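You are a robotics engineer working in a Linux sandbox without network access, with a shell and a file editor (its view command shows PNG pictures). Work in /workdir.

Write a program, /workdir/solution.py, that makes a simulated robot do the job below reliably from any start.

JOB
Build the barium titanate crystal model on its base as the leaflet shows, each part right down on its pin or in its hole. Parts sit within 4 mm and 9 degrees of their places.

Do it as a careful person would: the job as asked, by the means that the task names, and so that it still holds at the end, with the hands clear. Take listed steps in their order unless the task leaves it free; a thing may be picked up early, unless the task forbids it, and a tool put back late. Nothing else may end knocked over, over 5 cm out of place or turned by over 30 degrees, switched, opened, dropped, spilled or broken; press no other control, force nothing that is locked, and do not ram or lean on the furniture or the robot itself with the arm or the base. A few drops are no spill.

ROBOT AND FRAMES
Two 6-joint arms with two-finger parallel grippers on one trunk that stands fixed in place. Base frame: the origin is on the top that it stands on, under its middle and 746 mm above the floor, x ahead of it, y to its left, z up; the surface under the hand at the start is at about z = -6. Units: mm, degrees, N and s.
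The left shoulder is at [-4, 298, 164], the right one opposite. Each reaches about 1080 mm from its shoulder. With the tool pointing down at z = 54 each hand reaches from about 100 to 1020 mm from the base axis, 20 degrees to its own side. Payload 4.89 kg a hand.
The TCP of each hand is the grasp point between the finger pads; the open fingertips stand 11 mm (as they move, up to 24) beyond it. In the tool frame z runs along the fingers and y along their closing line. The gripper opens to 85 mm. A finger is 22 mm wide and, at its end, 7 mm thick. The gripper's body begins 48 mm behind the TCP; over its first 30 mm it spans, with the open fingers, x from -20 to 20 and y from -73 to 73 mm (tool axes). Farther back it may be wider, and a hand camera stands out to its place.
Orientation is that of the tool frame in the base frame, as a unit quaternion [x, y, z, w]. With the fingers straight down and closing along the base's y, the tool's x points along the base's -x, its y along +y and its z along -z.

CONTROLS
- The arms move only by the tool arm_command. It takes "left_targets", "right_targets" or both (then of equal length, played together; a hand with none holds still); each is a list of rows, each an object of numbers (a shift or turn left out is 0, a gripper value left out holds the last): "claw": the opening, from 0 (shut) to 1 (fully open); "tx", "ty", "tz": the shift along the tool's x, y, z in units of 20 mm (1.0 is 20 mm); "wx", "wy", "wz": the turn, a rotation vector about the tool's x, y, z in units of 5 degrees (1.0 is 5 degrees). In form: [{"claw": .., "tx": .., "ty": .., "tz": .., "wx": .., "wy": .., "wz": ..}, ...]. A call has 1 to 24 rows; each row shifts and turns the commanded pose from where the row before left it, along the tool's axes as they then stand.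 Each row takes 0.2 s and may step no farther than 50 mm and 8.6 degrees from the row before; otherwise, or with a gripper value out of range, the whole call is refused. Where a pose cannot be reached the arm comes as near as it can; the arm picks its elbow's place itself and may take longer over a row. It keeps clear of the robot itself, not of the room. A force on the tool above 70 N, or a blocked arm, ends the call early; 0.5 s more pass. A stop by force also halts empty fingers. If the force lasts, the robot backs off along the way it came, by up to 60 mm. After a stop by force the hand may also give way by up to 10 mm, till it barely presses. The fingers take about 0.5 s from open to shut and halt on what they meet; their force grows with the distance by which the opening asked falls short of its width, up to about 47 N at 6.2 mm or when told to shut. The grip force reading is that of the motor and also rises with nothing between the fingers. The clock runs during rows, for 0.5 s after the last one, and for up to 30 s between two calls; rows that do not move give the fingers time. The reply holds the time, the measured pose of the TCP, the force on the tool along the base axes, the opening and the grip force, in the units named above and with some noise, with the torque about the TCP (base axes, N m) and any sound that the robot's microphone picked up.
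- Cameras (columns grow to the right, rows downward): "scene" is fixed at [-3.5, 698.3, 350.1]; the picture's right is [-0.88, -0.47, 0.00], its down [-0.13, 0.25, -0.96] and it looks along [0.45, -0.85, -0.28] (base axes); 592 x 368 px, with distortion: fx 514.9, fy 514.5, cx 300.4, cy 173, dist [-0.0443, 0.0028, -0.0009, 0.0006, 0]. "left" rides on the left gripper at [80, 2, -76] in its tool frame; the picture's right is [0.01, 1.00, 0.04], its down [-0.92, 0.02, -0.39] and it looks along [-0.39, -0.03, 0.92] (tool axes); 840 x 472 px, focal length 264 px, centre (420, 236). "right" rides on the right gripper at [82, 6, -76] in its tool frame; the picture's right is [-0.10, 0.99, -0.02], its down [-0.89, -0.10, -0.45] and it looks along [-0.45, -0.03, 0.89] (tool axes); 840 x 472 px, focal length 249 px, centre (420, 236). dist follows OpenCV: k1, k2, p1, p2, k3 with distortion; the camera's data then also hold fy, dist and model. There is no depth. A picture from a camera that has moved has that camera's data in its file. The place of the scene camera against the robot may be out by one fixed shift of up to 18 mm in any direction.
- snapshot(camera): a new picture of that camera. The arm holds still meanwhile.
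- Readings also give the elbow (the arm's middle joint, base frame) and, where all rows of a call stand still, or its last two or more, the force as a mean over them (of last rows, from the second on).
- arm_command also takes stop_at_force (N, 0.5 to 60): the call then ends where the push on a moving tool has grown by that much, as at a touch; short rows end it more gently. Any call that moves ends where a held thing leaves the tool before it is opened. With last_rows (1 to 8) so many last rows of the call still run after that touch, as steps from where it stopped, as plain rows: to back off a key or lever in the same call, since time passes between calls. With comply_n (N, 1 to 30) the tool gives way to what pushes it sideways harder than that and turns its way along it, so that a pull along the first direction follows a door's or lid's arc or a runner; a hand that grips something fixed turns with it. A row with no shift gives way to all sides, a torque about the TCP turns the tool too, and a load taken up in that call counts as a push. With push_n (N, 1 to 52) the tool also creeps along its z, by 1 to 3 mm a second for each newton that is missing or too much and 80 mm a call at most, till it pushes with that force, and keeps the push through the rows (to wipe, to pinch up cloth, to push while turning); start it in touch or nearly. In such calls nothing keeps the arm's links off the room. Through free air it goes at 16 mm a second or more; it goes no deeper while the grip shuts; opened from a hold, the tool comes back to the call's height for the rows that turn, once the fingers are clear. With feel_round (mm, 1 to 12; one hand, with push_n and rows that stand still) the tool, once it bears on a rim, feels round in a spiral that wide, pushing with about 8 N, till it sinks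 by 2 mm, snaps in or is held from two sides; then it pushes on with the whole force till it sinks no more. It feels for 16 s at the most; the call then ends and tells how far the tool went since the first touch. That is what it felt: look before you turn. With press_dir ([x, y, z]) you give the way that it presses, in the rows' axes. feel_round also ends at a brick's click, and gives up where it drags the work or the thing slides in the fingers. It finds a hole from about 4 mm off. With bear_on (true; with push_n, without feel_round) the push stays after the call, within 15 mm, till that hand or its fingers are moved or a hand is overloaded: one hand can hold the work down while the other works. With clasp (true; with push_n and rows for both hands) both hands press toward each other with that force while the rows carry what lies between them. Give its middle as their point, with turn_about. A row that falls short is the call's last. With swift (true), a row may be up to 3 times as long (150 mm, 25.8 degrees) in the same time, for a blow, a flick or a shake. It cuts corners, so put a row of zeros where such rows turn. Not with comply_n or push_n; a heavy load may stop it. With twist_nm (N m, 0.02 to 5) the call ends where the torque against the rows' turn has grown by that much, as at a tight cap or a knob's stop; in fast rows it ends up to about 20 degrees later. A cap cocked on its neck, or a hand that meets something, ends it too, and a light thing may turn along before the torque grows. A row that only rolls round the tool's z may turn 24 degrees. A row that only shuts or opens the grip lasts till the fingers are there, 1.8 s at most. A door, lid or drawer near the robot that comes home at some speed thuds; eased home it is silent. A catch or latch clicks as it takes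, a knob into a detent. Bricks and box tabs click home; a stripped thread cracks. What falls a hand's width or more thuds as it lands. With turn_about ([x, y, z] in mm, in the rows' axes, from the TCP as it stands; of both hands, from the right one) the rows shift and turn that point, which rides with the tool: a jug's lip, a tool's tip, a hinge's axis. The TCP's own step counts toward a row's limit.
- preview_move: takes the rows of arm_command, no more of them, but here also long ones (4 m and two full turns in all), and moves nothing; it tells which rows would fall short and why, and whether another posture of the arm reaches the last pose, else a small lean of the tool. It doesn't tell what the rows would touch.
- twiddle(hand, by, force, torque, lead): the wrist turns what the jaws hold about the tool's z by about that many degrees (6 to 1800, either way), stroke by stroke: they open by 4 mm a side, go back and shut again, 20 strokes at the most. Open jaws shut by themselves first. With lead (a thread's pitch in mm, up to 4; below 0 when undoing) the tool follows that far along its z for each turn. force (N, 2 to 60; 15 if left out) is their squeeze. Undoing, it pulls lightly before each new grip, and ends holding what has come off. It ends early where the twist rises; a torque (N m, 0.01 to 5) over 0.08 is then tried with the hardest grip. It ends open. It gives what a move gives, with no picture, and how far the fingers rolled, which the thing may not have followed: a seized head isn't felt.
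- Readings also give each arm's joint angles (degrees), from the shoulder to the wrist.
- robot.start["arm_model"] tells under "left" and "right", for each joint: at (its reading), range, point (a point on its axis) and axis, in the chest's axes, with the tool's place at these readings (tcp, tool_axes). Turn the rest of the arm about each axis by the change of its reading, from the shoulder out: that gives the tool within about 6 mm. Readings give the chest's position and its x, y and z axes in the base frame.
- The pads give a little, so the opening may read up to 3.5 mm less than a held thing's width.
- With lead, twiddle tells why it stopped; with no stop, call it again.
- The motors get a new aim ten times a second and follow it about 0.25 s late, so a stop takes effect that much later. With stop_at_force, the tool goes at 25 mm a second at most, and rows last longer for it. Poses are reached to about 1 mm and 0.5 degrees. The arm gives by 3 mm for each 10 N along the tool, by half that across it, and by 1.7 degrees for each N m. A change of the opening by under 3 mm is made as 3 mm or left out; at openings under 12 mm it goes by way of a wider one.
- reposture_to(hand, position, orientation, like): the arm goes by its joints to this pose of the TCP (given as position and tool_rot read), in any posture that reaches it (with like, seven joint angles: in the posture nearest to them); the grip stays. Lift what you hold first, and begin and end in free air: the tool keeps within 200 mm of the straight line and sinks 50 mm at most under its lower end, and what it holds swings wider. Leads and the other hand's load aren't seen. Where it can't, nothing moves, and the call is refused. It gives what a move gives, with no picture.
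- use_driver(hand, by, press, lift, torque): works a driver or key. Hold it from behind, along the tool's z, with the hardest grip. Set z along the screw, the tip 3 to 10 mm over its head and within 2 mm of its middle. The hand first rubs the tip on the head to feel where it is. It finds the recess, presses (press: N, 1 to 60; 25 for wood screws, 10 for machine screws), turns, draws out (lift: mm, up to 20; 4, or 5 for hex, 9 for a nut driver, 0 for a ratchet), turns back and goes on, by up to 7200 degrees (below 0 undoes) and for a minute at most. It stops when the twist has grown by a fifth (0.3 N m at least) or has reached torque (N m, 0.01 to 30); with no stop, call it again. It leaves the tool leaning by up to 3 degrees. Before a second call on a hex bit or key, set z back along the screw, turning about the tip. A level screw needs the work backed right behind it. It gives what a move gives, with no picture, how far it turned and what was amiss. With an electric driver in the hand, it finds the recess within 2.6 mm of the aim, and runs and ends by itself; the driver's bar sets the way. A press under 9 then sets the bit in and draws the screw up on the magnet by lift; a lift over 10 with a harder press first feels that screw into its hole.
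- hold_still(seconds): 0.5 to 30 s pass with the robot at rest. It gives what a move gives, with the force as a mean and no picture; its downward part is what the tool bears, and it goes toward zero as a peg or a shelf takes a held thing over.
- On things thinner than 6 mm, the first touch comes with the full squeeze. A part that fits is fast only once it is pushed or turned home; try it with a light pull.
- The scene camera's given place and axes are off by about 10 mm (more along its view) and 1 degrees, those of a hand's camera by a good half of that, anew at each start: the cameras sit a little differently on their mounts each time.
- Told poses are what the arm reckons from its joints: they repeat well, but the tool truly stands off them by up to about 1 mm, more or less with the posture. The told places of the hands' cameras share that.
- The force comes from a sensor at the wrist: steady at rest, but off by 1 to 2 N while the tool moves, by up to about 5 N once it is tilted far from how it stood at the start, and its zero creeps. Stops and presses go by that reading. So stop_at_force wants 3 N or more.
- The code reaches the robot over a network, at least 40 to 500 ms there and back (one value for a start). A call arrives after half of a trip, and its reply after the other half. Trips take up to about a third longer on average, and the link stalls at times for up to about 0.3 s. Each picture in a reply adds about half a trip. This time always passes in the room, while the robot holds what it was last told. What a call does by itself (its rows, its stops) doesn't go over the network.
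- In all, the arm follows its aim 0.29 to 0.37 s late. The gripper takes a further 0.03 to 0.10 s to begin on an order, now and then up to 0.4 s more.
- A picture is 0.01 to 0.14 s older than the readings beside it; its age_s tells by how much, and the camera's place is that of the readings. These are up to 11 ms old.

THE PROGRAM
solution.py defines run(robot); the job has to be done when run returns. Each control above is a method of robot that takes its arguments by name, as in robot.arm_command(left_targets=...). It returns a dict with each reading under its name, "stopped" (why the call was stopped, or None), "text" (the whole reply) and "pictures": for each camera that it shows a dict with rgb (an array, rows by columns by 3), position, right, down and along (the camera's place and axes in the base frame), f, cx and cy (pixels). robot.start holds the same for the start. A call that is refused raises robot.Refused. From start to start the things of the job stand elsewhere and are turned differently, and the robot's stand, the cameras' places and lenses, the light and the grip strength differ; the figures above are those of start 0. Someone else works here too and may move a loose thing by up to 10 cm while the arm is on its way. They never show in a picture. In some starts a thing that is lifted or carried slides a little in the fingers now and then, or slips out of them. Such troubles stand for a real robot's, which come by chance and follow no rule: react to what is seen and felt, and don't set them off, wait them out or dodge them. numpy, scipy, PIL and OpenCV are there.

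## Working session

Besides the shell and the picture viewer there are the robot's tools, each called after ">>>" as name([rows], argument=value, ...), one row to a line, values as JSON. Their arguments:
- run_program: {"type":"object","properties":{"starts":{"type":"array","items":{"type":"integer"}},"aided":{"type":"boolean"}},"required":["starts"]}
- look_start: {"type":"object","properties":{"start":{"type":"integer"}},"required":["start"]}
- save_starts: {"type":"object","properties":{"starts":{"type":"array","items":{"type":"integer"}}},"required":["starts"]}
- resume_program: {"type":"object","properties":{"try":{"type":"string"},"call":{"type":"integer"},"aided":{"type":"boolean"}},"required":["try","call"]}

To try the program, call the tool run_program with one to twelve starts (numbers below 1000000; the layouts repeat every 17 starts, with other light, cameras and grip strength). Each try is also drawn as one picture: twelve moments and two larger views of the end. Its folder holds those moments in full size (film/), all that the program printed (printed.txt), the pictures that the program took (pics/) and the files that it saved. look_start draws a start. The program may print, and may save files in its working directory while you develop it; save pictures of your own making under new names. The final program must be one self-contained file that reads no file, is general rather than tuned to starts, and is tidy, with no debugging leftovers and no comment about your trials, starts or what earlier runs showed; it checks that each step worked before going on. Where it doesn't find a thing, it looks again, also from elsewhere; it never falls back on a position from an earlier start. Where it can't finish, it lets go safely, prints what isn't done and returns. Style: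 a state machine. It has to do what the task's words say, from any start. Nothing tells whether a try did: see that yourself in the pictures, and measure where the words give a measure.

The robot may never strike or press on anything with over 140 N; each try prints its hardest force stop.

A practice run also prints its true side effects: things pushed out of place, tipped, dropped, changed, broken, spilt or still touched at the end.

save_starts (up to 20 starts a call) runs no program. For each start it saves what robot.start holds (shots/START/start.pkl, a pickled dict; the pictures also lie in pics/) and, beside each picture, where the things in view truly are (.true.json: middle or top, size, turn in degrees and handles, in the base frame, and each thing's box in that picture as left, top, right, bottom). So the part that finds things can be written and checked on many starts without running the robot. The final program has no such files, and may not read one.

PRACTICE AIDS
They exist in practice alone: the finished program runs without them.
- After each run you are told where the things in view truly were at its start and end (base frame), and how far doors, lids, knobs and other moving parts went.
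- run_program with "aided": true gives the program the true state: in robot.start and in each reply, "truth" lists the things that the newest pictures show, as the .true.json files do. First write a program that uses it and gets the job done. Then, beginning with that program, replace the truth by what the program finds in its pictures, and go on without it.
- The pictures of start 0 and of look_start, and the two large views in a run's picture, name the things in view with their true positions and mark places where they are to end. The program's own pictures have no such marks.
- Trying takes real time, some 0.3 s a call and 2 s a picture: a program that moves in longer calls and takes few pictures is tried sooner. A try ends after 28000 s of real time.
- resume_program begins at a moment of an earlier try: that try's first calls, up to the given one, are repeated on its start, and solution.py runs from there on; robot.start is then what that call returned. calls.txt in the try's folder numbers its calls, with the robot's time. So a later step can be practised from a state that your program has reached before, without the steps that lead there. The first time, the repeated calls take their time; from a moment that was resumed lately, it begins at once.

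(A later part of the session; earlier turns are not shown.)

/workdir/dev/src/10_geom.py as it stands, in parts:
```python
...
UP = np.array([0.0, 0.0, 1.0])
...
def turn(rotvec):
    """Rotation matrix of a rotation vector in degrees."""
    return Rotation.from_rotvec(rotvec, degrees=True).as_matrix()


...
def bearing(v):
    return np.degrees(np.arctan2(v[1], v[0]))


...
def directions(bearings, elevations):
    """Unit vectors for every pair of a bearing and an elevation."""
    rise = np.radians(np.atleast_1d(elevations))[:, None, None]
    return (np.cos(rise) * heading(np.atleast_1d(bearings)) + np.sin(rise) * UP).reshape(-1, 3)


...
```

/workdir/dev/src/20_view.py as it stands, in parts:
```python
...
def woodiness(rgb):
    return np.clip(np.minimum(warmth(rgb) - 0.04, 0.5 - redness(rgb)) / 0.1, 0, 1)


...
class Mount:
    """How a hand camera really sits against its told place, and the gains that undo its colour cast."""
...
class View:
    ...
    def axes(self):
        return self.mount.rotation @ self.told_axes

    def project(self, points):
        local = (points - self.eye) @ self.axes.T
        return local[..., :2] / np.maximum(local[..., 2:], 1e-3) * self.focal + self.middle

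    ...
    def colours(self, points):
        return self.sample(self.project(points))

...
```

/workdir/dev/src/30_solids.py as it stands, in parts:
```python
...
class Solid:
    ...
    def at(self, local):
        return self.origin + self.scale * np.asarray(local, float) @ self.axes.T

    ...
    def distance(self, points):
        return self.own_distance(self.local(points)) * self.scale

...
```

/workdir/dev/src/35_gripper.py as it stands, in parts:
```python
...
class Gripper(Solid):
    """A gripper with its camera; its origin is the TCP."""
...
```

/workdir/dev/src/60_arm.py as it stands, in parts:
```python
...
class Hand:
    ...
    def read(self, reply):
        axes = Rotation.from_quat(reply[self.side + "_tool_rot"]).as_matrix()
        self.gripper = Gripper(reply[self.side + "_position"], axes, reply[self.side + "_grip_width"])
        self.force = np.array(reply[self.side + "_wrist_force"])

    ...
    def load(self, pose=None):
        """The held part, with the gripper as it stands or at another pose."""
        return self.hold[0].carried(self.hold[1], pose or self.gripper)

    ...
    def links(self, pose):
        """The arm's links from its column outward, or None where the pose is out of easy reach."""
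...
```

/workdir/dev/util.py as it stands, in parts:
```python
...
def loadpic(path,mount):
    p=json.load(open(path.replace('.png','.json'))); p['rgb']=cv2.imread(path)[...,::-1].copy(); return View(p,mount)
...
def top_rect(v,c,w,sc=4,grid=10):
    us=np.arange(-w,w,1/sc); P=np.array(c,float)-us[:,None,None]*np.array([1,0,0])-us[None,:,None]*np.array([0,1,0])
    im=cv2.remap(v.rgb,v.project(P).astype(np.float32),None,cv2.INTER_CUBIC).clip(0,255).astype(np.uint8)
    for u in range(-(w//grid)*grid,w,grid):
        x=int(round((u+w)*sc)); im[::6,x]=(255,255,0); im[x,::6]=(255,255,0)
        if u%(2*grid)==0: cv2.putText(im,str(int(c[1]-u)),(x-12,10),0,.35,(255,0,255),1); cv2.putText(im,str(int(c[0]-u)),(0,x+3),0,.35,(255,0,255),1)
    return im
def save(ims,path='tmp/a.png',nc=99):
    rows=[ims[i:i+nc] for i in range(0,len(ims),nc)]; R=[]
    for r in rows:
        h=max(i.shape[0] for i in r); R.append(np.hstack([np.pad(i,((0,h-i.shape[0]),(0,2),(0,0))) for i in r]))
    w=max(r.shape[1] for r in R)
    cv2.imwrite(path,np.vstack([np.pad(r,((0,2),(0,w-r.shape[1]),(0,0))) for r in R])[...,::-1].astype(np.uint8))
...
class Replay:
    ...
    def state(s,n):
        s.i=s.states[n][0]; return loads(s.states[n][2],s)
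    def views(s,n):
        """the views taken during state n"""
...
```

View /workdir/tmp/a.png

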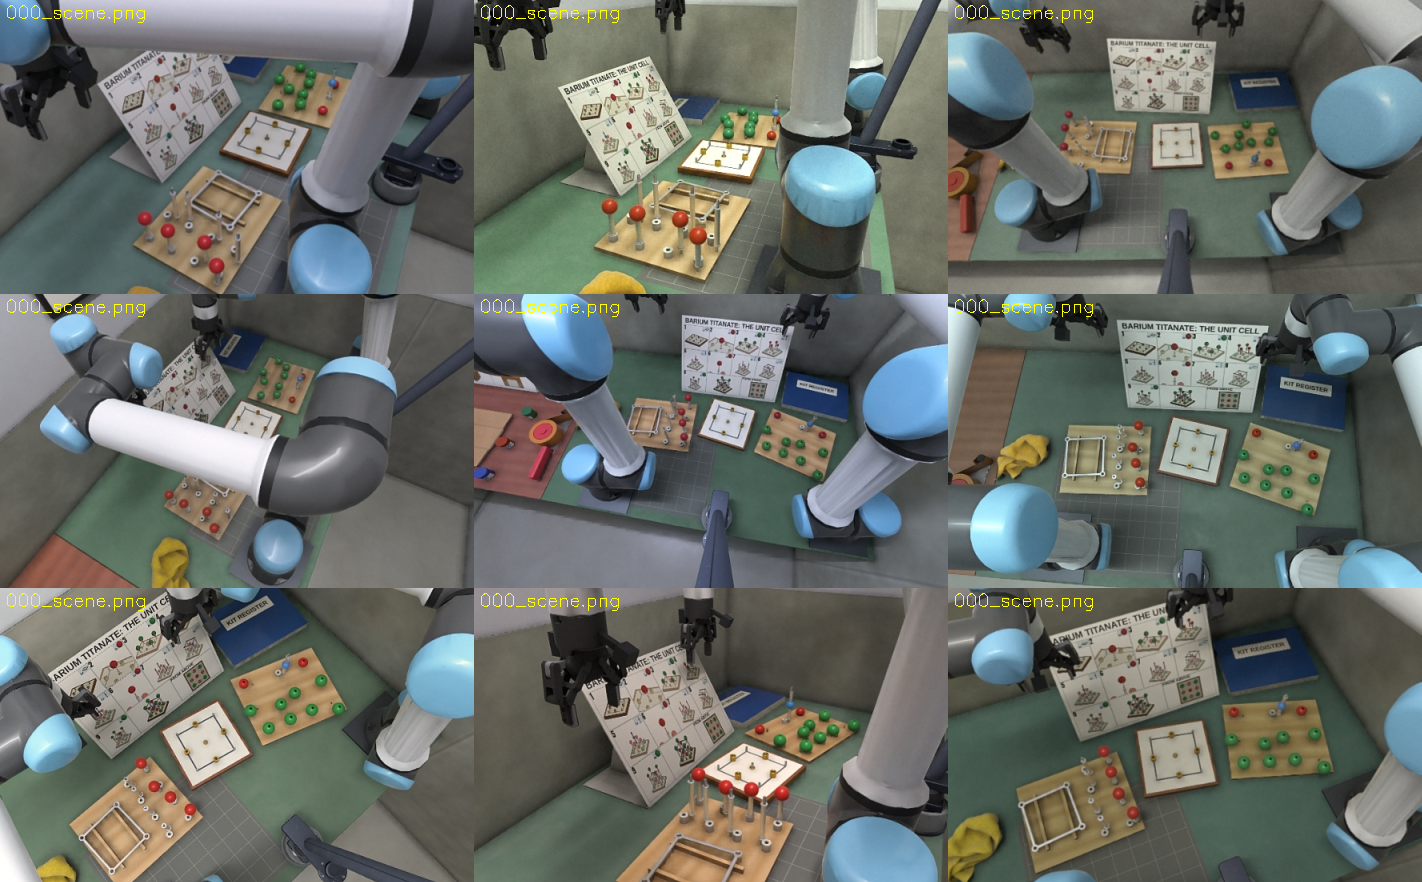

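```bash
cd /workdir && cat > dev/t16.py <<'E'
exec(open('dev/util.py').read())
for s in (7,14):
    R=Replay(f'runs/008_start{s}'); b=R.state(3); h=b.rig.hands[1]
    print(s,'base',b.scene.base.origin,[ (x.origin,bearing(x.axes[:,0])) for x in b.scene.room[3:]])
    last=None; free=[]; hit=[]
    for i,(n,k,r) in enumerate(R.calls):
        if n!='arm_command': continue
        if 'right_targets' in k and last is not None:
            p,A=last.origin,last.axes; P=[last]
            for row in k['right_targets']:
                for _ in range(3):
                    p=p+A@(20/3*np.array([row[a] for a in('tx','ty','tz')])); A=A@turn(5/3*np.array([row[a] for a in('wx','wy','wz')])); P.append(Gripper(p,A,85))
            (hit if 'leant' in r['text'] else free).append((i+1,P,r))
        h.read(r); last=h.gripper
    F=[h.links(p) for i,P,r in free for p in P]; F=[l for L in F if L for l in L[2:]]
    sph=directions(np.arange(0,360,20),np.arange(-80,81,20))
    for i,P,r in hit:
        h.read(r); L=h.links(h.gripper); print(i,r['stopped'] is not None,'from',P[0].origin,'to',P[-1].origin, 'elbow path',[h.links(p)[4].start.round().tolist() for p in P[::6]])
        if r['stopped']:
          for j in (3,4):
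            for e in (L[j].start,(L[j].start+L[j].end)/2,L[j].end):
                pts=e+L[j].radius*sph; d=np.min([l.distance(pts) for l in F],0)
                print('    link',j,e.round(),'max outside %.0f'%d.max(),pts[d.argmax()].round())
E
python dev/t16.py
```

```text
7 base [345.07   9.46  12.31] [(array([329.88, 879.33,  -8.34]), np.float64(91.0)), (array([ 370.54, -720.09,   -8.34]), np.float64(-88.0))]
27 True from [ 427.6 -229.4  182. ] to [ 234.82 -229.9   182.08] elbow path [[3.0, -424.0, 585.0], [-34.0, -433.0, 578.0], [-109.0, -459.0, 552.0], [-165.0, -492.0, 517.0]]
    link 3 [-211. -370.  516.] max outside 3 [-238. -380.  566.]
    link 3 [-189. -432.  516.] max outside 1 [-216. -442.  566.]
    link 3 [-167. -494.  516.] max outside 8 [-157. -551.  516.]
    link 4 [-167. -494.  516.] max outside -12 [-160. -531.  516.]
    link 4 [  12. -430.  470.] max outside 1 [  19. -467.  470.]
    link 4 [ 192. -365.  424.] max outside -13 [ 191. -372.  387.]
28 False from [ 244.6 -230.7  180.6] to [ 344.46 -203.11  193.18] elbow path [[-167.0, -494.0, 516.0], [-120.0, -482.0, 544.0], [-47.0, -457.0, 574.0]]
32 True from [ 216.4 -242.6  175.2] to [ 399.37 -398.47  168.38] elbow path [[-225.0, -486.0, 472.0], [-227.0, -459.0, 475.0], [-214.0, -414.0, 489.0], [-185.0, -384.0, 510.0], [-146.0, -369.0, 532.0], [-103.0, -366.0, 553.0], [-66.0, -370.0, 567.0]]
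    link 3 [ -78. -239.  549.] max outside 0 [ -63. -214.  599.]
    link 3 [ -95. -302.  549.] max outside -16 [-117. -283.  599.]
    link 3 [-112. -365.  549.] max outside -16 [-140. -375.  599.]
    link 4 [-112. -365.  549.] max outside -20 [ -95. -372.  516.]
    link 4 [  66. -414.  484.] max outside -1 [  59. -452.  484.]
    link 4 [ 244. -463.  419.] max outside -2 [ 245. -470.  456.]
49 True from [ 473.1 -153.8  155.7] to [ 253.49 -171.76  165.3 ] elbow path [[122.0, -384.0, 583.0], [108.0, -390.0, 585.0], [80.0, -403.0, 588.0], [51.0, -416.0, 589.0], [22.0, -430.0, 587.0], [-9.0, -445.0, 583.0], [-40.0, -461.0, 575.0], [-72.0, -478.0, 564.0], [-99.0, -493.0, 551.0]]
    link 3 [-163. -371.  548.] max outside 5 [-190. -381.  599.]
    link 3 [-135. -430.  548.] max outside 2 [-162. -440.  599.]
    link 3 [-108. -490.  548.] max outside 15 [ -98. -547.  548.]
    link 4 [-108. -490.  548.] max outside -5 [-101. -527.  548.]
    link 4 [  58. -413.  478.] max outside -2 [  52. -376.  478.]
    link 4 [ 224. -336.  407.] max outside 5 [ 221. -342.  370.]
50 True from [ 260.8 -181.9  164.2] to [ 253.98 -181.85  166.65] elbow path [[-108.0, -490.0, 548.0], [-117.0, -495.0, 544.0]]
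    link 3 [-163. -371.  549.] max outside 5 [-190. -381.  599.]
    link 3 [-135. -431.  549.] max outside 2 [-162. -441.  599.]
    link 3 [-107. -490.  549.] max outside 15 [ -97. -547.  549.]
    link 4 [-107. -490.  549.] max outside -5 [-101. -528.  549.]
    link 4 [  58. -413.  478.] max outside -2 [  52. -376.  478.]
    link 4 [ 224. -336.  407.] max outside 5 [ 221. -342.  369.]
51 True from [ 259.5 -182.3  163.4] to [ 253.98 -181.87  166.65] elbow path [[-107.0, -490.0, 549.0]]
    link 3 [-163. -371.  549.] max outside 5 [-190. -381.  599.]
    link 3 [-135. -431.  549.] max outside 2 [-162. -441.  599.]
    link 3 [-107. -490.  549.] max outside 15 [ -97. -547.  549.]
    link 4 [-107. -490.  549.] max outside -5 [-101. -528.  549.]
    link 4 [  58. -413.  477.] max outside -2 [  52. -376.  477.]
    link 4 [ 224. -336.  406.] max outside 5 [ 221. -342.  369.]
53 False from [ 259.1 -183.   162.7] to [ 344.21 -338.26  329.58] elbow path [[-107.0, -490.0, 549.0], [-138.0, -480.0, 536.0], [-171.0, -438.0, 520.0], [-171.0, -391.0, 520.0], [-160.0, -370.0, 524.0]]
14 base [387.68  13.09  15.49] [(array([387.68, 861.09,  -5.8 ]), np.float64(89.99999999999999)), (array([ 387.68, -738.91,   -5.8 ]), np.float64(-89.99999999999999))]
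193 False from [ 423.  -129.1  165.7] to [ 257.83 -188.3   176.48] elbow path [[84.0, -404.0, 588.0], [51.0, -416.0, 589.0], [-18.0, -443.0, 581.0], [-90.0, -475.0, 558.0], [-126.0, -493.0, 540.0]]
195 False from [ 257.1 -182.2  176.3] to [ 392.25 -366.56  182.57] elbow path [[-119.0, -494.0, 542.0], [-141.0, -472.0, 535.0], [-154.0, -417.0, 531.0], [-129.0, -373.0, 542.0], [-106.0, -361.0, 551.0]]
226 False from [ 423.9 -128.1  166.2] to [ 258.65 -187.9   177.18] elbow path [[85.0, -403.0, 588.0], [52.0, -415.0, 589.0], [-16.0, -443.0, 582.0], [-89.0, -474.0, 559.0], [-125.0, -492.0, 540.0]]
228 False from [ 256.5 -182.1  176.9] to [ 391.29 -366.88  183.07] elbow path [[-118.0, -494.0, 543.0], [-140.0, -473.0, 536.0], [-154.0, -418.0, 531.0], [-129.0, -373.0, 542.0], [-107.0, -361.0, 551.0]]
274 True from [ 424.4 -119.8  165.6] to [ 259.   -178.95  176.88] elbow path [[90.0, -400.0, 588.0], [58.0, -413.0, 589.0], [-9.0, -441.0, 583.0], [-79.0, -474.0, 562.0], [-114.0, -493.0, 545.0]]
    link 3 [-163. -375.  549.] max outside 0 [-185. -357.  599.]
    link 3 [-134. -434.  549.] max outside -0 [-144. -438.  606.]
    link 3 [-106. -493.  549.] max outside 0 [ -96. -547.  529.]
    link 4 [-106. -493.  549.] max outside -20 [ -99. -528.  536.]
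    link 4 [  61. -412.  484.] max outside -6 [  54. -374.  484.]
    link 4 [ 227. -331.  420.] max outside -27 [ 242. -356.  444.]
```

```bash
cd /workdir; python - <<'E'
import pickle,numpy as np
c,st=pickle.load(open('/workdir/runs/008_start0/rec.pkl','rb'))
print(c[182][2]['text'])
r=pickle.load(open('shots/0/start.pkl','rb'))
for j in r['arm_model']['right']['joints'] if 'joints' in r['arm_model']['right'] else r['arm_model']['right'].items(): print(j)
for s in (7,14,3,13): 
    r=pickle.load(open(f'shots/{s}/start.pkl','rb')); print(s,r['right_position'],r['right_joint angles'],r['left_position'])
E
```

```text
t: 399.2
left_position: [457.9, 152.8, 88.0]
left_tool_rot: [0.058, 0.929, -0.329, -0.163]
left_wrist_force: [0.0, -0.1, 1.9]
left_moment: [0.21, -0.08, 0.02]
left_grip_width: 19.5
left_grip_force: 0.0
left_joint angles: [-1.2, 13.8, 0.0, 119.4, 107.6, 54.3, -16.7]
left_elbow: [161.9, 415.0, 577.1]
right_position: [259.2, -411.4, 164.9]
right_tool_rot: [-0.606, 0.796, 0.002, -0.002]
right_wrist_force: [-0.1, -0.6, 0.1]
right_moment: [0.08, -0.02, -0.01]
right_grip_width: 44.8
right_grip_force: 0.2
right_joint angles: [-39.6, -53.7, 0.0, 144.9, 90.9, 90.1, -114.1]
right_elbow: [-198.9, -196.0, 416.1]
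right hand out of reach, approached as far as the arm can: row 11 (row 11: the arm would meet the robot's body; short by 27.0 mm and 7.0 degrees)
right joints allow a turn about the tool's z of: [280.0, -60.0]
chest position: [0.0, -0.0, 164.2]
chest axes: [[1.0, 0.0, 0.0], [0.0, 1.0, 0.0], [0.0, 0.0, 1.0]]
('at', [-27.21, -30.6, 0.0, 125.86, 95.23, 90.0, -27.18])
('range', [[-170.0, 170.0], [-95.0, 112.0], [0.0, 0.0], [2.0, 164.0], [-66.0, 273.0], [-170.0, 170.0], [-175.0, 175.0]])
('point', [[60.0, -420.0, 0.0], [123.1, -297.3, 0.0], [123.1, -297.3, 0.0], [-129.2, -314.9, 365.8], [217.9, -493.3, 329.9], [276.0, -380.4, 329.9], [364.9, -426.1, 229.9]])
('axis', [[0.0, 0.0, 1.0], [0.4572, 0.8894, 0.0], [0.0, 0.0, 0.0], [0.4572, 0.8894, 0.0], [-0.4572, -0.8894, 0.0], [-0.8894, 0.4572, 0.0005], [-0.0004, 0.0002, -1.0]])
('slides', [False, False, False, False, False, False, False])
('tcp', [364.8, -426.0, 87.8])
('tool_axes', [[-1.0, 0.0005, 0.0004], [0.0005, 1.0, 0.0002], [-0.0004, 0.0002, -1.0]])
7 [559.3, -44.1, 278.1] [24.6, 16.6, 0.0, 80.9, 97.5, 90.0, 24.6] [530.8, 470.7, 236.8]
14 [550.6, -110.5, 340.9] [18.9, 9.8, 0.0, 80.2, 90.0, 89.9, 19.0] [506.5, 240.9, 335.4]
3 [503.3, -247.3, 344.4] [4.9, -4.8, 0.0, 94.9, 90.1, 90.0, 5.0] [536.6, 164.6, 340.7]
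13 [518.2, -215.1, 318.5] [8.6, -1.0, 0.0, 95.1, 94.1, 90.0, 8.6] [534.1, 171.9, 258.9]
```

```bash
cd /workdir && cat > dev/t17.py <<'E'
exec(open('dev/util.py').read())
ims=[]
for s in (41,24,75,65):
    v=loadpic(f'shots/{s}/pics/000_scene.png',Mount())
    xs=np.arange(200,-300,-1.5); zs=np.arange(850,-20,-1.5)
    P=np.stack([*np.meshgrid(xs,zs)],-1); P=np.stack([P[...,0],0*P[...,0],P[...,1]],-1)
    im=cv2.remap(v.rgb,v.project(P).astype(np.float32),None,cv2.INTER_CUBIC).clip(0,255).astype(np.uint8)
    for x in range(-200,200,100): u=int((200-x)/1.5); im[::4,u]=(255,255,0); cv2.putText(im,str(x),(u,12),0,.4,(255,0,255),1)
    for z in range(0,850,100): u=int((850-z)/1.5); im[u,::4]=(255,255,0); cv2.putText(im,str(z),(0,u),0,.4,(255,0,255),1)
    ims.append(im)
save(ims)
E
python dev/t17.py
```

```text
(no output)
```

View /workdir/tmp/a.png

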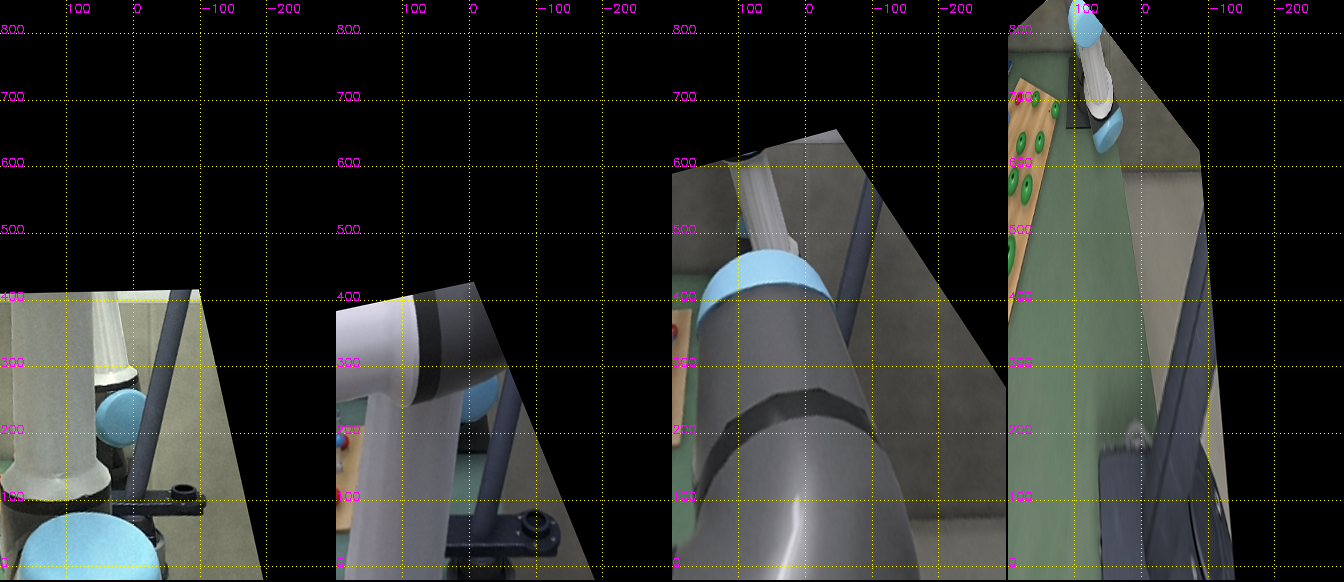

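```bash
cd /workdir; sed -n '/== APPROACH 0/,$p' runs/008_start12/out.txt | grep -v "base \[\|stayed\|depth\|offset\|==" | cut -c1-170 | sed 's/ \+/ /g' | head -75
```

```text
[42] left 8 t 75.00 [446.04 97.37 166.82] err [-0.74 0.33 0.68] [-0.11 0. -0.11] F [-0.3 -0.1 0.2] w 45.20 None 
[43] sighted drilled red ball [ 0.1 -0.28 -0.03] 0.48 64 0.00 [ 0. 0. -1.] 44.90
[44] left 4 t 76.70 [446.13 97.08 84.22] err [-0.13 0.22 0.78] [-0.23 -0. -0.11] F [-0.3 0.1 0.7] w 45.20 None 
[45] sighted drilled red ball [ 0.16 0.56 -0.03] 0.55 64 0.00 [ 0. 0. -1.] 44.90
[46] left 12 t 80.70 [446.29 97.64 29.19] err [ 0.11 -0.04 -0.19] [-0.23 0. -0.11] F [-0.6 -0.2 0.5] w 45.20 None 
[47] left 2 t 82.10 [446.33 97.63 29.13] err [0.07 0.07 0.07] [-0.05 -0. -0.08] F [-0.8 -0.1 1.1] w 28.10 None 
[48] left 5 t 83.80 [446.35 97.65 57.15] err [-0.55 0.25 -0.05] [-0.03 -0. -0.06] F [-0.3 -0.2 -0.1] w 28.10 None 
[49] left 10 t 86.70 [335.6 -97.7 75.76] err [-0.4 -0.1 -0.66] [0.29 0.12 0. ] F [-0.1 0.1 -0.1] w 28.10 None 
[50] right 9 t 89.60 [ 434.13 -236.31 74.47] err [ 0.27 -0.19 0.23] [-0.11 0. -0. ] F [ 0.9 -0.4 -1.6] w 19.60 None 
[52] load [-1.05 0.46 -0.04] [-0.08 -0.35 0. ] 0.79 78
[53] left 14 t 93.80 [335.12 -97.92 41.7 ] err [ 0.38 -0.38 1.2 ] [ 0.36 -0.01 -0. ] F [-1.6 1.5 6.4] w 28.10 None 
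[55] load [ 1.65 -0.3 -0.5 ] [ 0.1 1.74 -0.01] 0.79 75
[56] left 2 t 96.40 [335.5 -98.3 42.9] err [0. 0. 0.] [-0. -0. -0.] F [-0.1 0.5 0.9] w 44.50 None 
[57] left 5 t 98.10 [335.5 -98.3 97.9] err [-0.4 0.4 -1.8] [ 0. -0. -0.] F [-0.3 -0.1 0. ] w 44.50 None 
[60] left 10 t 101.90 [242.15 212.08 166.42] err [-0.55 1.12 -3.32] [-0.34 -0.11 -0.11] F [ 0. -0.1 0.1] w 50.40 None 
[61] sighted green ball [ 0.43 0.21 -0.01] 0.77 64 0.00 [ 0. 0. -1.] 50.68
[62] left 4 t 103.70 [242.57 212.29 85.38] err [-0.07 0.71 -1.88] [-0.23 0. -0.11] F [-0.3 0. 0.4] w 50.40 None 
[63] sighted green ball [-0.2 0.09 -0.03] 0.69 64 0.00 [ 0. 0. -1.] 50.68
[64] left 11 t 107.50 [242.37 212.38 30.35] err [ 0.13 0.22 -1.65] [-0.23 -0.11 -0.11] F [-0.2 0.1 0.6] w 50.40 None 
[65] left 2 t 109.50 [242.41 212.45 29.86] err [ 0.09 0.15 -0.96] [-0.16 -0.08 -0.08] F [-0.3 -0.2 0.6] w 33.70 None 
[66] left 5 t 111.20 [242.44 212.49 57.57] err [-0.44 0.51 -0.97] [-0.11 -0.06 -0.06] F [-0.3 0.1 -0.2] w 33.70 None 
[67] left 20 t 116.10 [397.76 -44.58 73.89] err [ 0.44 0.58 -1.29] [-0.16 0.13 0. ] F [-0.6 0. 0.4] w 33.70 None 
[69] load [ 0.07 -0.03 -0.48] [0.04 1.24 0.01] 0.73 85
[70] left 15 t 120.70 [396.88 -44.97 37.56] err [0.72 0.07 1.74] [-0.08 -0.01 -0.01] F [-1.8 1.1 5.9] w 33.70 None 
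[72] load [0.61 0.38 0.24] [-0.18 0.87 0.01] 0.82 78
[73] left 2 t 123.30 [397.6 -44.9 39.3] err [0. 0. 0.] [-0. -0. -0.] F [-0.7 0.4 0.7] w 50.00 None 
[74] left 5 t 125.00 [397.6 -44.9 94.3] err [ 0.1 -0.1 -2.5] [ 0. 0. -0.] F [-0.1 0.1 -0.2] w 50.00 None 
[77] left 9 t 128.60 [308.94 215.1 166.35] err [-0.84 -0.4 -1.15] [ 0.11 -0.11 -0.11] F [-0.4 0.3 0.3] w 50.00 None 
[78] sighted green ball [ 0.43 0.66 -0.02] 0.80 64 0.00 [ 0. 0. -1.] 50.68
[79] left 4 t 130.30 [309.37 215.76 85.57] err [-0.77 -0.06 -0.57] [ 0.34 -0.11 -0.11] F [-0.9 0.2 0.5] w 50.00 None 
[80] sighted green ball [4.22 2.29 0.06] 0.20 64 0.00 [ 0. 0. -1.] 50.68
[80] !! the green ball is no longer where it was
[81] left 9 t 133.10 [486.69 209.37 151.09] err [ 0.21 0.83 -0.79] [0.15 0.26 0.24] F [-1.6 0.7 -1.5] w 84.80 None 
[83] left 6 t 135.20 [356.66 126.69 181.53] err [ 0.14 0.11 -0.13] [-0.12 -0.06 0.17] F [0.1 0.1 0.7] w 84.80 None 
[85] left 8 t 137.80 [221.05 311.15 175.45] err [-0.15 -0.75 -0.45] [ 0.19 -0.17 0.03] F [-0.9 -0.1 0.4] w 84.80 None 
[87] left 8 t 140.30 [388.7 363.85 163.22] err [ 0.6 0.65 -0.72] [-0.06 0.07 -0.04] F [-1.3 0.7 -0.7] w 84.80 None 
[88] shaft blue centre ball [386.87 196.37 57.43] 0.72 365
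[88] tray [344.31 187.71 1.45] 0.38 248
[88] [('Tray', np.float64(11.073384598566792)), ('RodTray', np.float64(177.13946169037075))] 
 green ball [289.78 73.87 1.01] 1.0 
 green ball [247.48 290.82 0.97] 0.8 
 green ball [296.02 130.99 0.85] 1.2 
 green ball [270.78 229.56 1.03] 0.6 
 green ball [340.3 85.59 0.48] 2.8 
 green ball [356.95 133.08 0.55] 0.6 
 green ball [318.7 284.37 0.67] 0.8 
 drilled red ball [382.18 270.57 0.21] 1.4 
 blue centre ball [386.69 196.55 0.68] 0.2
[89] left 6 t 145.70 [270.69 229.71 166.35] err [-0.29 0.09 -0.05] [-0.11 0.23 -0.11] F [-0.4 0.2 0.4] w 50.80 None 
[90] sighted green ball [ 0.61 -0.09 -0.03] 0.70 64 0.00 [ 0. 0. -1.] 50.68
[91] left 4 t 147.40 [271.3 229.62 85.18] err [-0.2 0.18 0.22] [-0.11 0. 0.34] F [-0.4 -0.1 0.6] w 50.80 None 
[92] sighted green ball [-0.17 0.23 -0.02] 0.73 64 0.00 [ 0. 0. -1.] 50.68
[93] left 12 t 151.50 [271.13 229.85 30.16] err [ 0.37 -0.25 0.44] [-0.23 0. -0.11] F [-0.5 -0.6 2.3] w 50.80 None 
[94] left 2 t 153.00 [271.24 229.78 30.29] err [ 0.86 -0.78 2.01] [-0.16 0.11 -0.08] F [-1.1 -2.5 6.9] w 32.80 None 
[95] left 5 t 154.70 [271.5 229.54 58.89] err [-0.2 -0.04 0.01] [ 0.23 -0.03 -0.06] F [-0.5 0.1 -0.3] w 32.80 None 
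[96] right 7 t 157.10 [ 483.47 -345.33 220. ] err [0.13 0.43 0.6 ] [-0.11 -0. -0.23] F [-0.5 0.2 -0.3] w 19.60 None 
[97] left 23 t 162.40 [ 389.98 -160.76 77.4 ] err [ 0.72 0.26 -1.1 ] [0.18 0.09 0. ] F [-0.9 0. 0.2] w 32.80 None 
[98] right 9 t 165.50 [ 410.44 -321.11 131.56] err [-0.04 0.21 0.04] [-0.06 -0.25 -0.16] F [ 0.5 0.5 -0.7] w 19.60 None 
[100] load [-3.1 -0.6 -1.67] [0.04 0.14 0. ] 0.57 84
[101] left 15 t 169.80 [ 386.72 -159.93 39.62] err [0.38 0.23 4.48] [-0.21 -0.22 -0. ] F [-0.3 0.4 0.4] w 32.80 stopped in row 15 (left hand): the force on the tool 
[103] load [ 0.18 -0.34 0.3 ] [-0.15 0.75 0. ] 0.72 81
[104] left 2 t 172.10 [ 387.1 -159.7 44.1] err [0. 0. 0.] [ 0. -0. 0.] F [-0.3 -0.1 0.2] w 49.10 None 
[105] left 5 t 173.80 [ 387.1 -159.7 99.1] err [-0.4 0.1 -0.2] [ 0. -0. -0.] F [-0.3 0. -0.1] w 49.10 None 
[108] left 13 t 178.30 [318.7 284.61 166.31] err [-0.9 -1.01 1.39] [ 0. 0.11 -0.11] F [-0.2 -0.3 -0.1] w 49.10 None 
[109] sighted green ball [ 1.83 10.48 -0.01] 0.89 64 0.00 [ 0. 0. -1.] 50.68
[110] left 4 t 180.00 [320.53 295.09 84.84] err [-0.33 0.11 1.76] [ 0.11 0.11 -0.11] F [-0.4 0.1 0.7] w 49.10 None 
[111] sighted green ball [ 0.72 -0.64 -0.03] 0.67 64 0.00 [ 0. 0. -1.] 50.68
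[112] left 12 t 184.00 [321.25 294.45 29.81] err [-0.95 -0.55 1.09] [0.11 0.11 0.46] F [-0.7 -0.1 0.6] w 49.10 None 
[113] left 2 t 185.30 [320.96 294.28 30.14] err [-0.66 -0.38 0.86] [0.08 0.08 0.32] F [-0.6 0.2 0.5] w 32.80 None 
[114] left 5 t 187.10 [320.76 294.17 58.4 ] err [-0.36 -0.17 0.5 ] [0.06 0.06 0.22] F [-0.1 0.3 -0.2] w 32.80 None 
[115] left 21 t 192.20 [281.81 -36.31 76.4 ] err [-0.21 0.21 -0.1 ] [-0.03 -0.14 -0.12] F [-0.4 0.2 0.3] w 32.80 None 
[116] right 9 t 195.00 [469.79 -69.99 112.21] err [-0.09 0.29 -0.81] [-0.32 -0.15 0.1 ] F [ 1.4 -1.4 -0.5] w 19.60 None 
[118] load [-0.08 -0.33 -0.28] [-0.54 -0.17 -0. ] 0.85 111
[119] left 15 t 199.40 [282.59 -36.14 40.08] err [0.11 0.24 1.62] [-0.06 0.15 0.12] F [-0.7 0.3 4.5] w 32.80 None 
[121] load [-0.34 0.3 0.66] [-0.16 0.45 0. ] 0.59 111
```

```bash
cd /workdir && cat > dev/t18.py <<'E'
exec(open('dev/util.py').read())
ims=[]
for f in ('008_start12','008_start2','008_start14','008_start3'):
    R=Replay('runs/'+f); vs=R.views(0); b=R.state(1); v=vs[0]
    c=b.scene.base.at(-11*UP)+[0,290,0]
    im=top_rect(v,c,320,sc=.6,grid=100); ims.append(im)
    us=np.arange(-320,320,1/.6); P=c-us[:,None,None]*np.array([1,0,0])-us[None,:,None]*np.array([0,1,0])
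    ims.append(np.dstack([(255*woodiness(v.colours(P))).astype(np.uint8)]*3)); print(f,v.mount.gains,[t.origin for t in b.scene.trays])
save(ims,nc=4)
E
python dev/t18.py
```

```text
008_start12 [0.96 0.93 1.15] [array([344.02, 187.28,   1.45]), array([ 381.19, -354.95,    1.45])]
008_start2 [0.97 0.99 1.04] [array([542.55, 360.26,   4.72]), array([ 358.72, -300.84,    4.72])]
008_start14 [0.92 0.98 1.12] [array([341.83, 299.32,   4.34]), array([ 344.52, -276.76,    4.34])]
008_start3 [0.89 1.05 1.08] [array([344.44, 303.83,   3.25]), array([ 332.62, -260.33,    3.25])]
```

View /workdir/tmp/a.png

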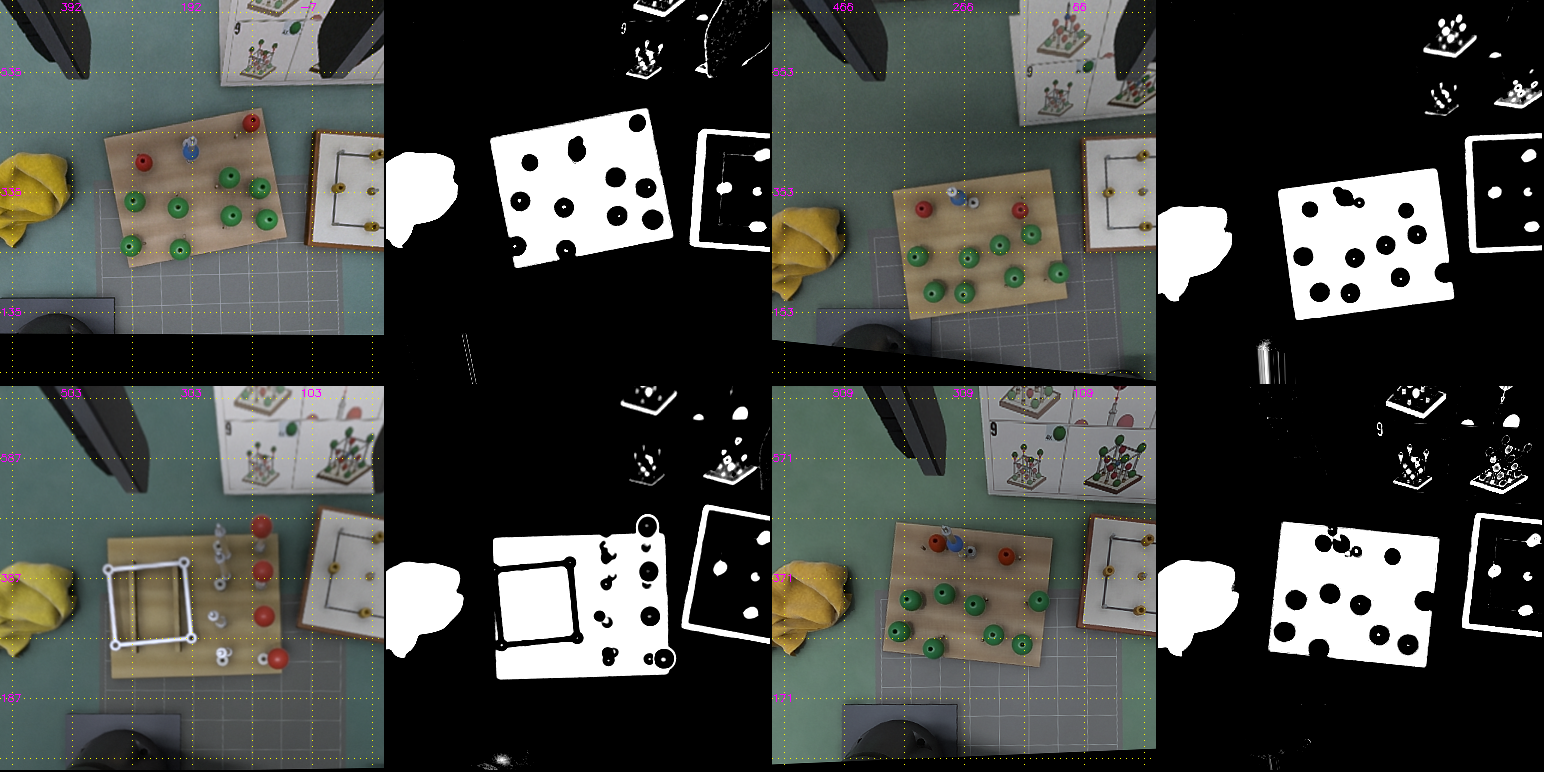

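```bash
cd /workdir && sed -n '/== APPROACH 5/,$p' runs/008_start12/out.txt | grep -v "base \[\|stayed\|depth\|offset" | cut -c1-150 | sed 's/ \+/ /g' | grep "load\|== ALIGN\|sighted\|!!" | head -20; echo; sed -n '/== APPROACH 0/,$p' runs/008_start14/out.txt | cut -c1-150 | sed 's/ \+/ /g' | grep "shaft\|!!\|== SURVEY\|sighted\|tray \[" | head -50;  grep -m3 "shaft blue" runs/008_start14/out.txt
```

```text
[157] sighted stalked red ball [-0.96 0.93 -0.07] 0.62 81 0.00 [ 0. 0. -1.] 44.90
[163] == ALIGN 5 #42 cpu 34
[166] load [-0.01 1.1 1.36] [-0.54 1.25 0.01] 0.72 169
[169] load [ 0.67 0.25 -0.44] [0.03 0.27 0. ] 0.68 137
[175] sighted stalked red ball [ 0.03 0.22 -0.08] 0.69 80 0.00 [ 0. 0. -1.] 44.90
[177] sighted stalked red ball [ 0.24 -0.37 -0.05] 0.67 82 0.00 [ 0. 0. -1.] 44.90
[183] == ALIGN 6 #48 cpu 37
[186] load [1.55 3.19 2.54] [-2.03 0.04 -0.03] 0.21 152
[186] load [-39.52 -1.08 -13.94] [ 1.02 -29.84 0.32] 0.27 115
[186] !! the stalked red ball can't be made out in the fingers
[188] == ALIGN 6 #51 cpu 38
[190] load [-0.63 -3.78 0.97] [ 2.58 -0.4 0.05] 0.22 154
[190] load [-28.4 -1.68 -12.47] [ 1.45 -20.8 0.24] 0.33 136
[190] !! the stalked red ball can't be made out in the fingers
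[192] == ALIGN 6 #54 cpu 39
[194] load [5.71 4.23 0.44] [-2.54 1.31 -0.06] 0.20 159
[194] load [-29.02 -1.24 -13.58] [ 0.97 -21.38 0.23] 0.27 132
[194] !! the stalked red ball can't be made out in the fingers
[196] == ALIGN 6 #57 cpu 40
[198] load [6.15 4.13 0.76] [-2.54 1.9 -0.06] 0.22 161

[41] sighted drilled red ball [-0.51 -0.29 -0.03] 0.80 64 0.00 [ 0. 0. -1.] 46.42
[43] sighted drilled red ball [ 0.36 0.25 -0. ] 0.80 64 0.00 [ 0. 0. -1.] 46.42
[59] sighted green ball [-0.52 -0.01 -0.03] 0.86 64 0.00 [ 0. 0. -1.] 52.50
[61] sighted green ball [ 0.02 -0.24 0.07] 0.86 64 0.00 [ 0. 0. -1.] 52.50
[78] sighted green ball [-0.46 0.44 -0. ] 0.84 64 0.00 [ 0. 0. -1.] 52.50
[80] sighted green ball [-0.19 -0.23 0.07] 0.64 64 0.00 [ 0. 0. -1.] 52.50
[96] sighted green ball [-0.83 8.57 0.01] 0.81 64 0.00 [ 0. 0. -1.] 52.50
[98] sighted green ball [ 0.29 -0.09 0.05] 0.86 64 0.00 [ 0. 0. -1.] 52.50
[114] sighted green ball [ 0.63 3.75 -0. ] 0.23 64 0.00 [ 0. 0. -1.] 52.50
[114] !! the green ball is no longer where it was
[114] == SURVEY 4 #29 cpu 27
[122] shaft blue centre ball [ 427.01 -351.47 17.48] 0.57 368
[122] tray [ 345.6 -266.65 4.34] 0.39 266
[124] sighted green ball [-0.18 0.06 -0.01] 0.86 64 0.00 [ 0. 0. -1.] 52.50
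[126] sighted green ball [0.12 0.08 0.07] 0.77 64 0.00 [ 0. 0. -1.] 52.50
[143] sighted stalked red ball [1.4 0.04 0. ] 0.63 81 0.00 [ 0. 0. -1.] 46.42
[160] sighted stalked red ball [ 1.25 0.02 -0. ] 0.51 81 0.00 [ 0. 0. -1.] 46.42
[175] sighted stalked red ball [1.46 0.93 0. ] 0.51 80 15.00 [ 0. 0. -1.] 46.42
[189] !! no stalked red ball is within reach
[189] == SURVEY 8 #56 cpu 41
[198] shaft blue centre ball [ 426.7 -351.38 17.66] 0.00 0
[198] tray [ 345.6 -266.51 4.34] 0.41 241
[198] == SURVEY 8 #57 cpu 46
[206] shaft stalked red ball [436.09 190.04 83.07] 0.43 182
[206] tray [341.18 299.67 4.34] 0.78 218
[208] sighted stalked red ball [0.55 0.68 0.01] 0.70 83 -15.00 [ 0. 0. -1.] 46.42
[222] !! no blue centre ball is within reach
[222] == SURVEY 9 #66 cpu 53
[231] shaft blue centre ball [ 426.58 -351.31 17.52] 0.00 0
[231] tray [ 345.99 -266.52 4.34] 0.39 244
[231] == SURVEY 9 #67 cpu 57
[239] tray [341.16 299.76 4.34] 0.76 220
[239] !! no blue centre ball is within reach
[239] == SURVEY 9 #70 cpu 61
[247] shaft blue centre ball [ 426.44 -351.48 17.7 ] 0.00 0
[247] tray [ 345.27 -268.05 4.34] 0.51 231
[247] == SURVEY 9 #71 cpu 66
[255] tray [341.16 299.68 4.34] 0.80 247
[255] !! no blue centre ball is within reach
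[255] == SURVEY 9 #74 cpu 70
[263] shaft blue centre ball [ 426.33 -351.24 17.89] 0.00 0
[263] tray [ 345.53 -267.58 4.34] 0.46 238
[263] == SURVEY 9 #75 cpu 76
[271] tray [341.13 299.79 4.34] 0.94 237
[271] !! no blue centre ball is within reach
[271] == SURVEY 9 #78 cpu 80
[274] !! the right arm was stopped on its way
[31] shaft blue centre ball [ 404.82 -312.35   63.65] 0.75 341
[122] shaft blue centre ball [ 427.01 -351.47   17.48] 0.57 368
[198] shaft blue centre ball [ 426.7  -351.38   17.66] 0.00 0
```

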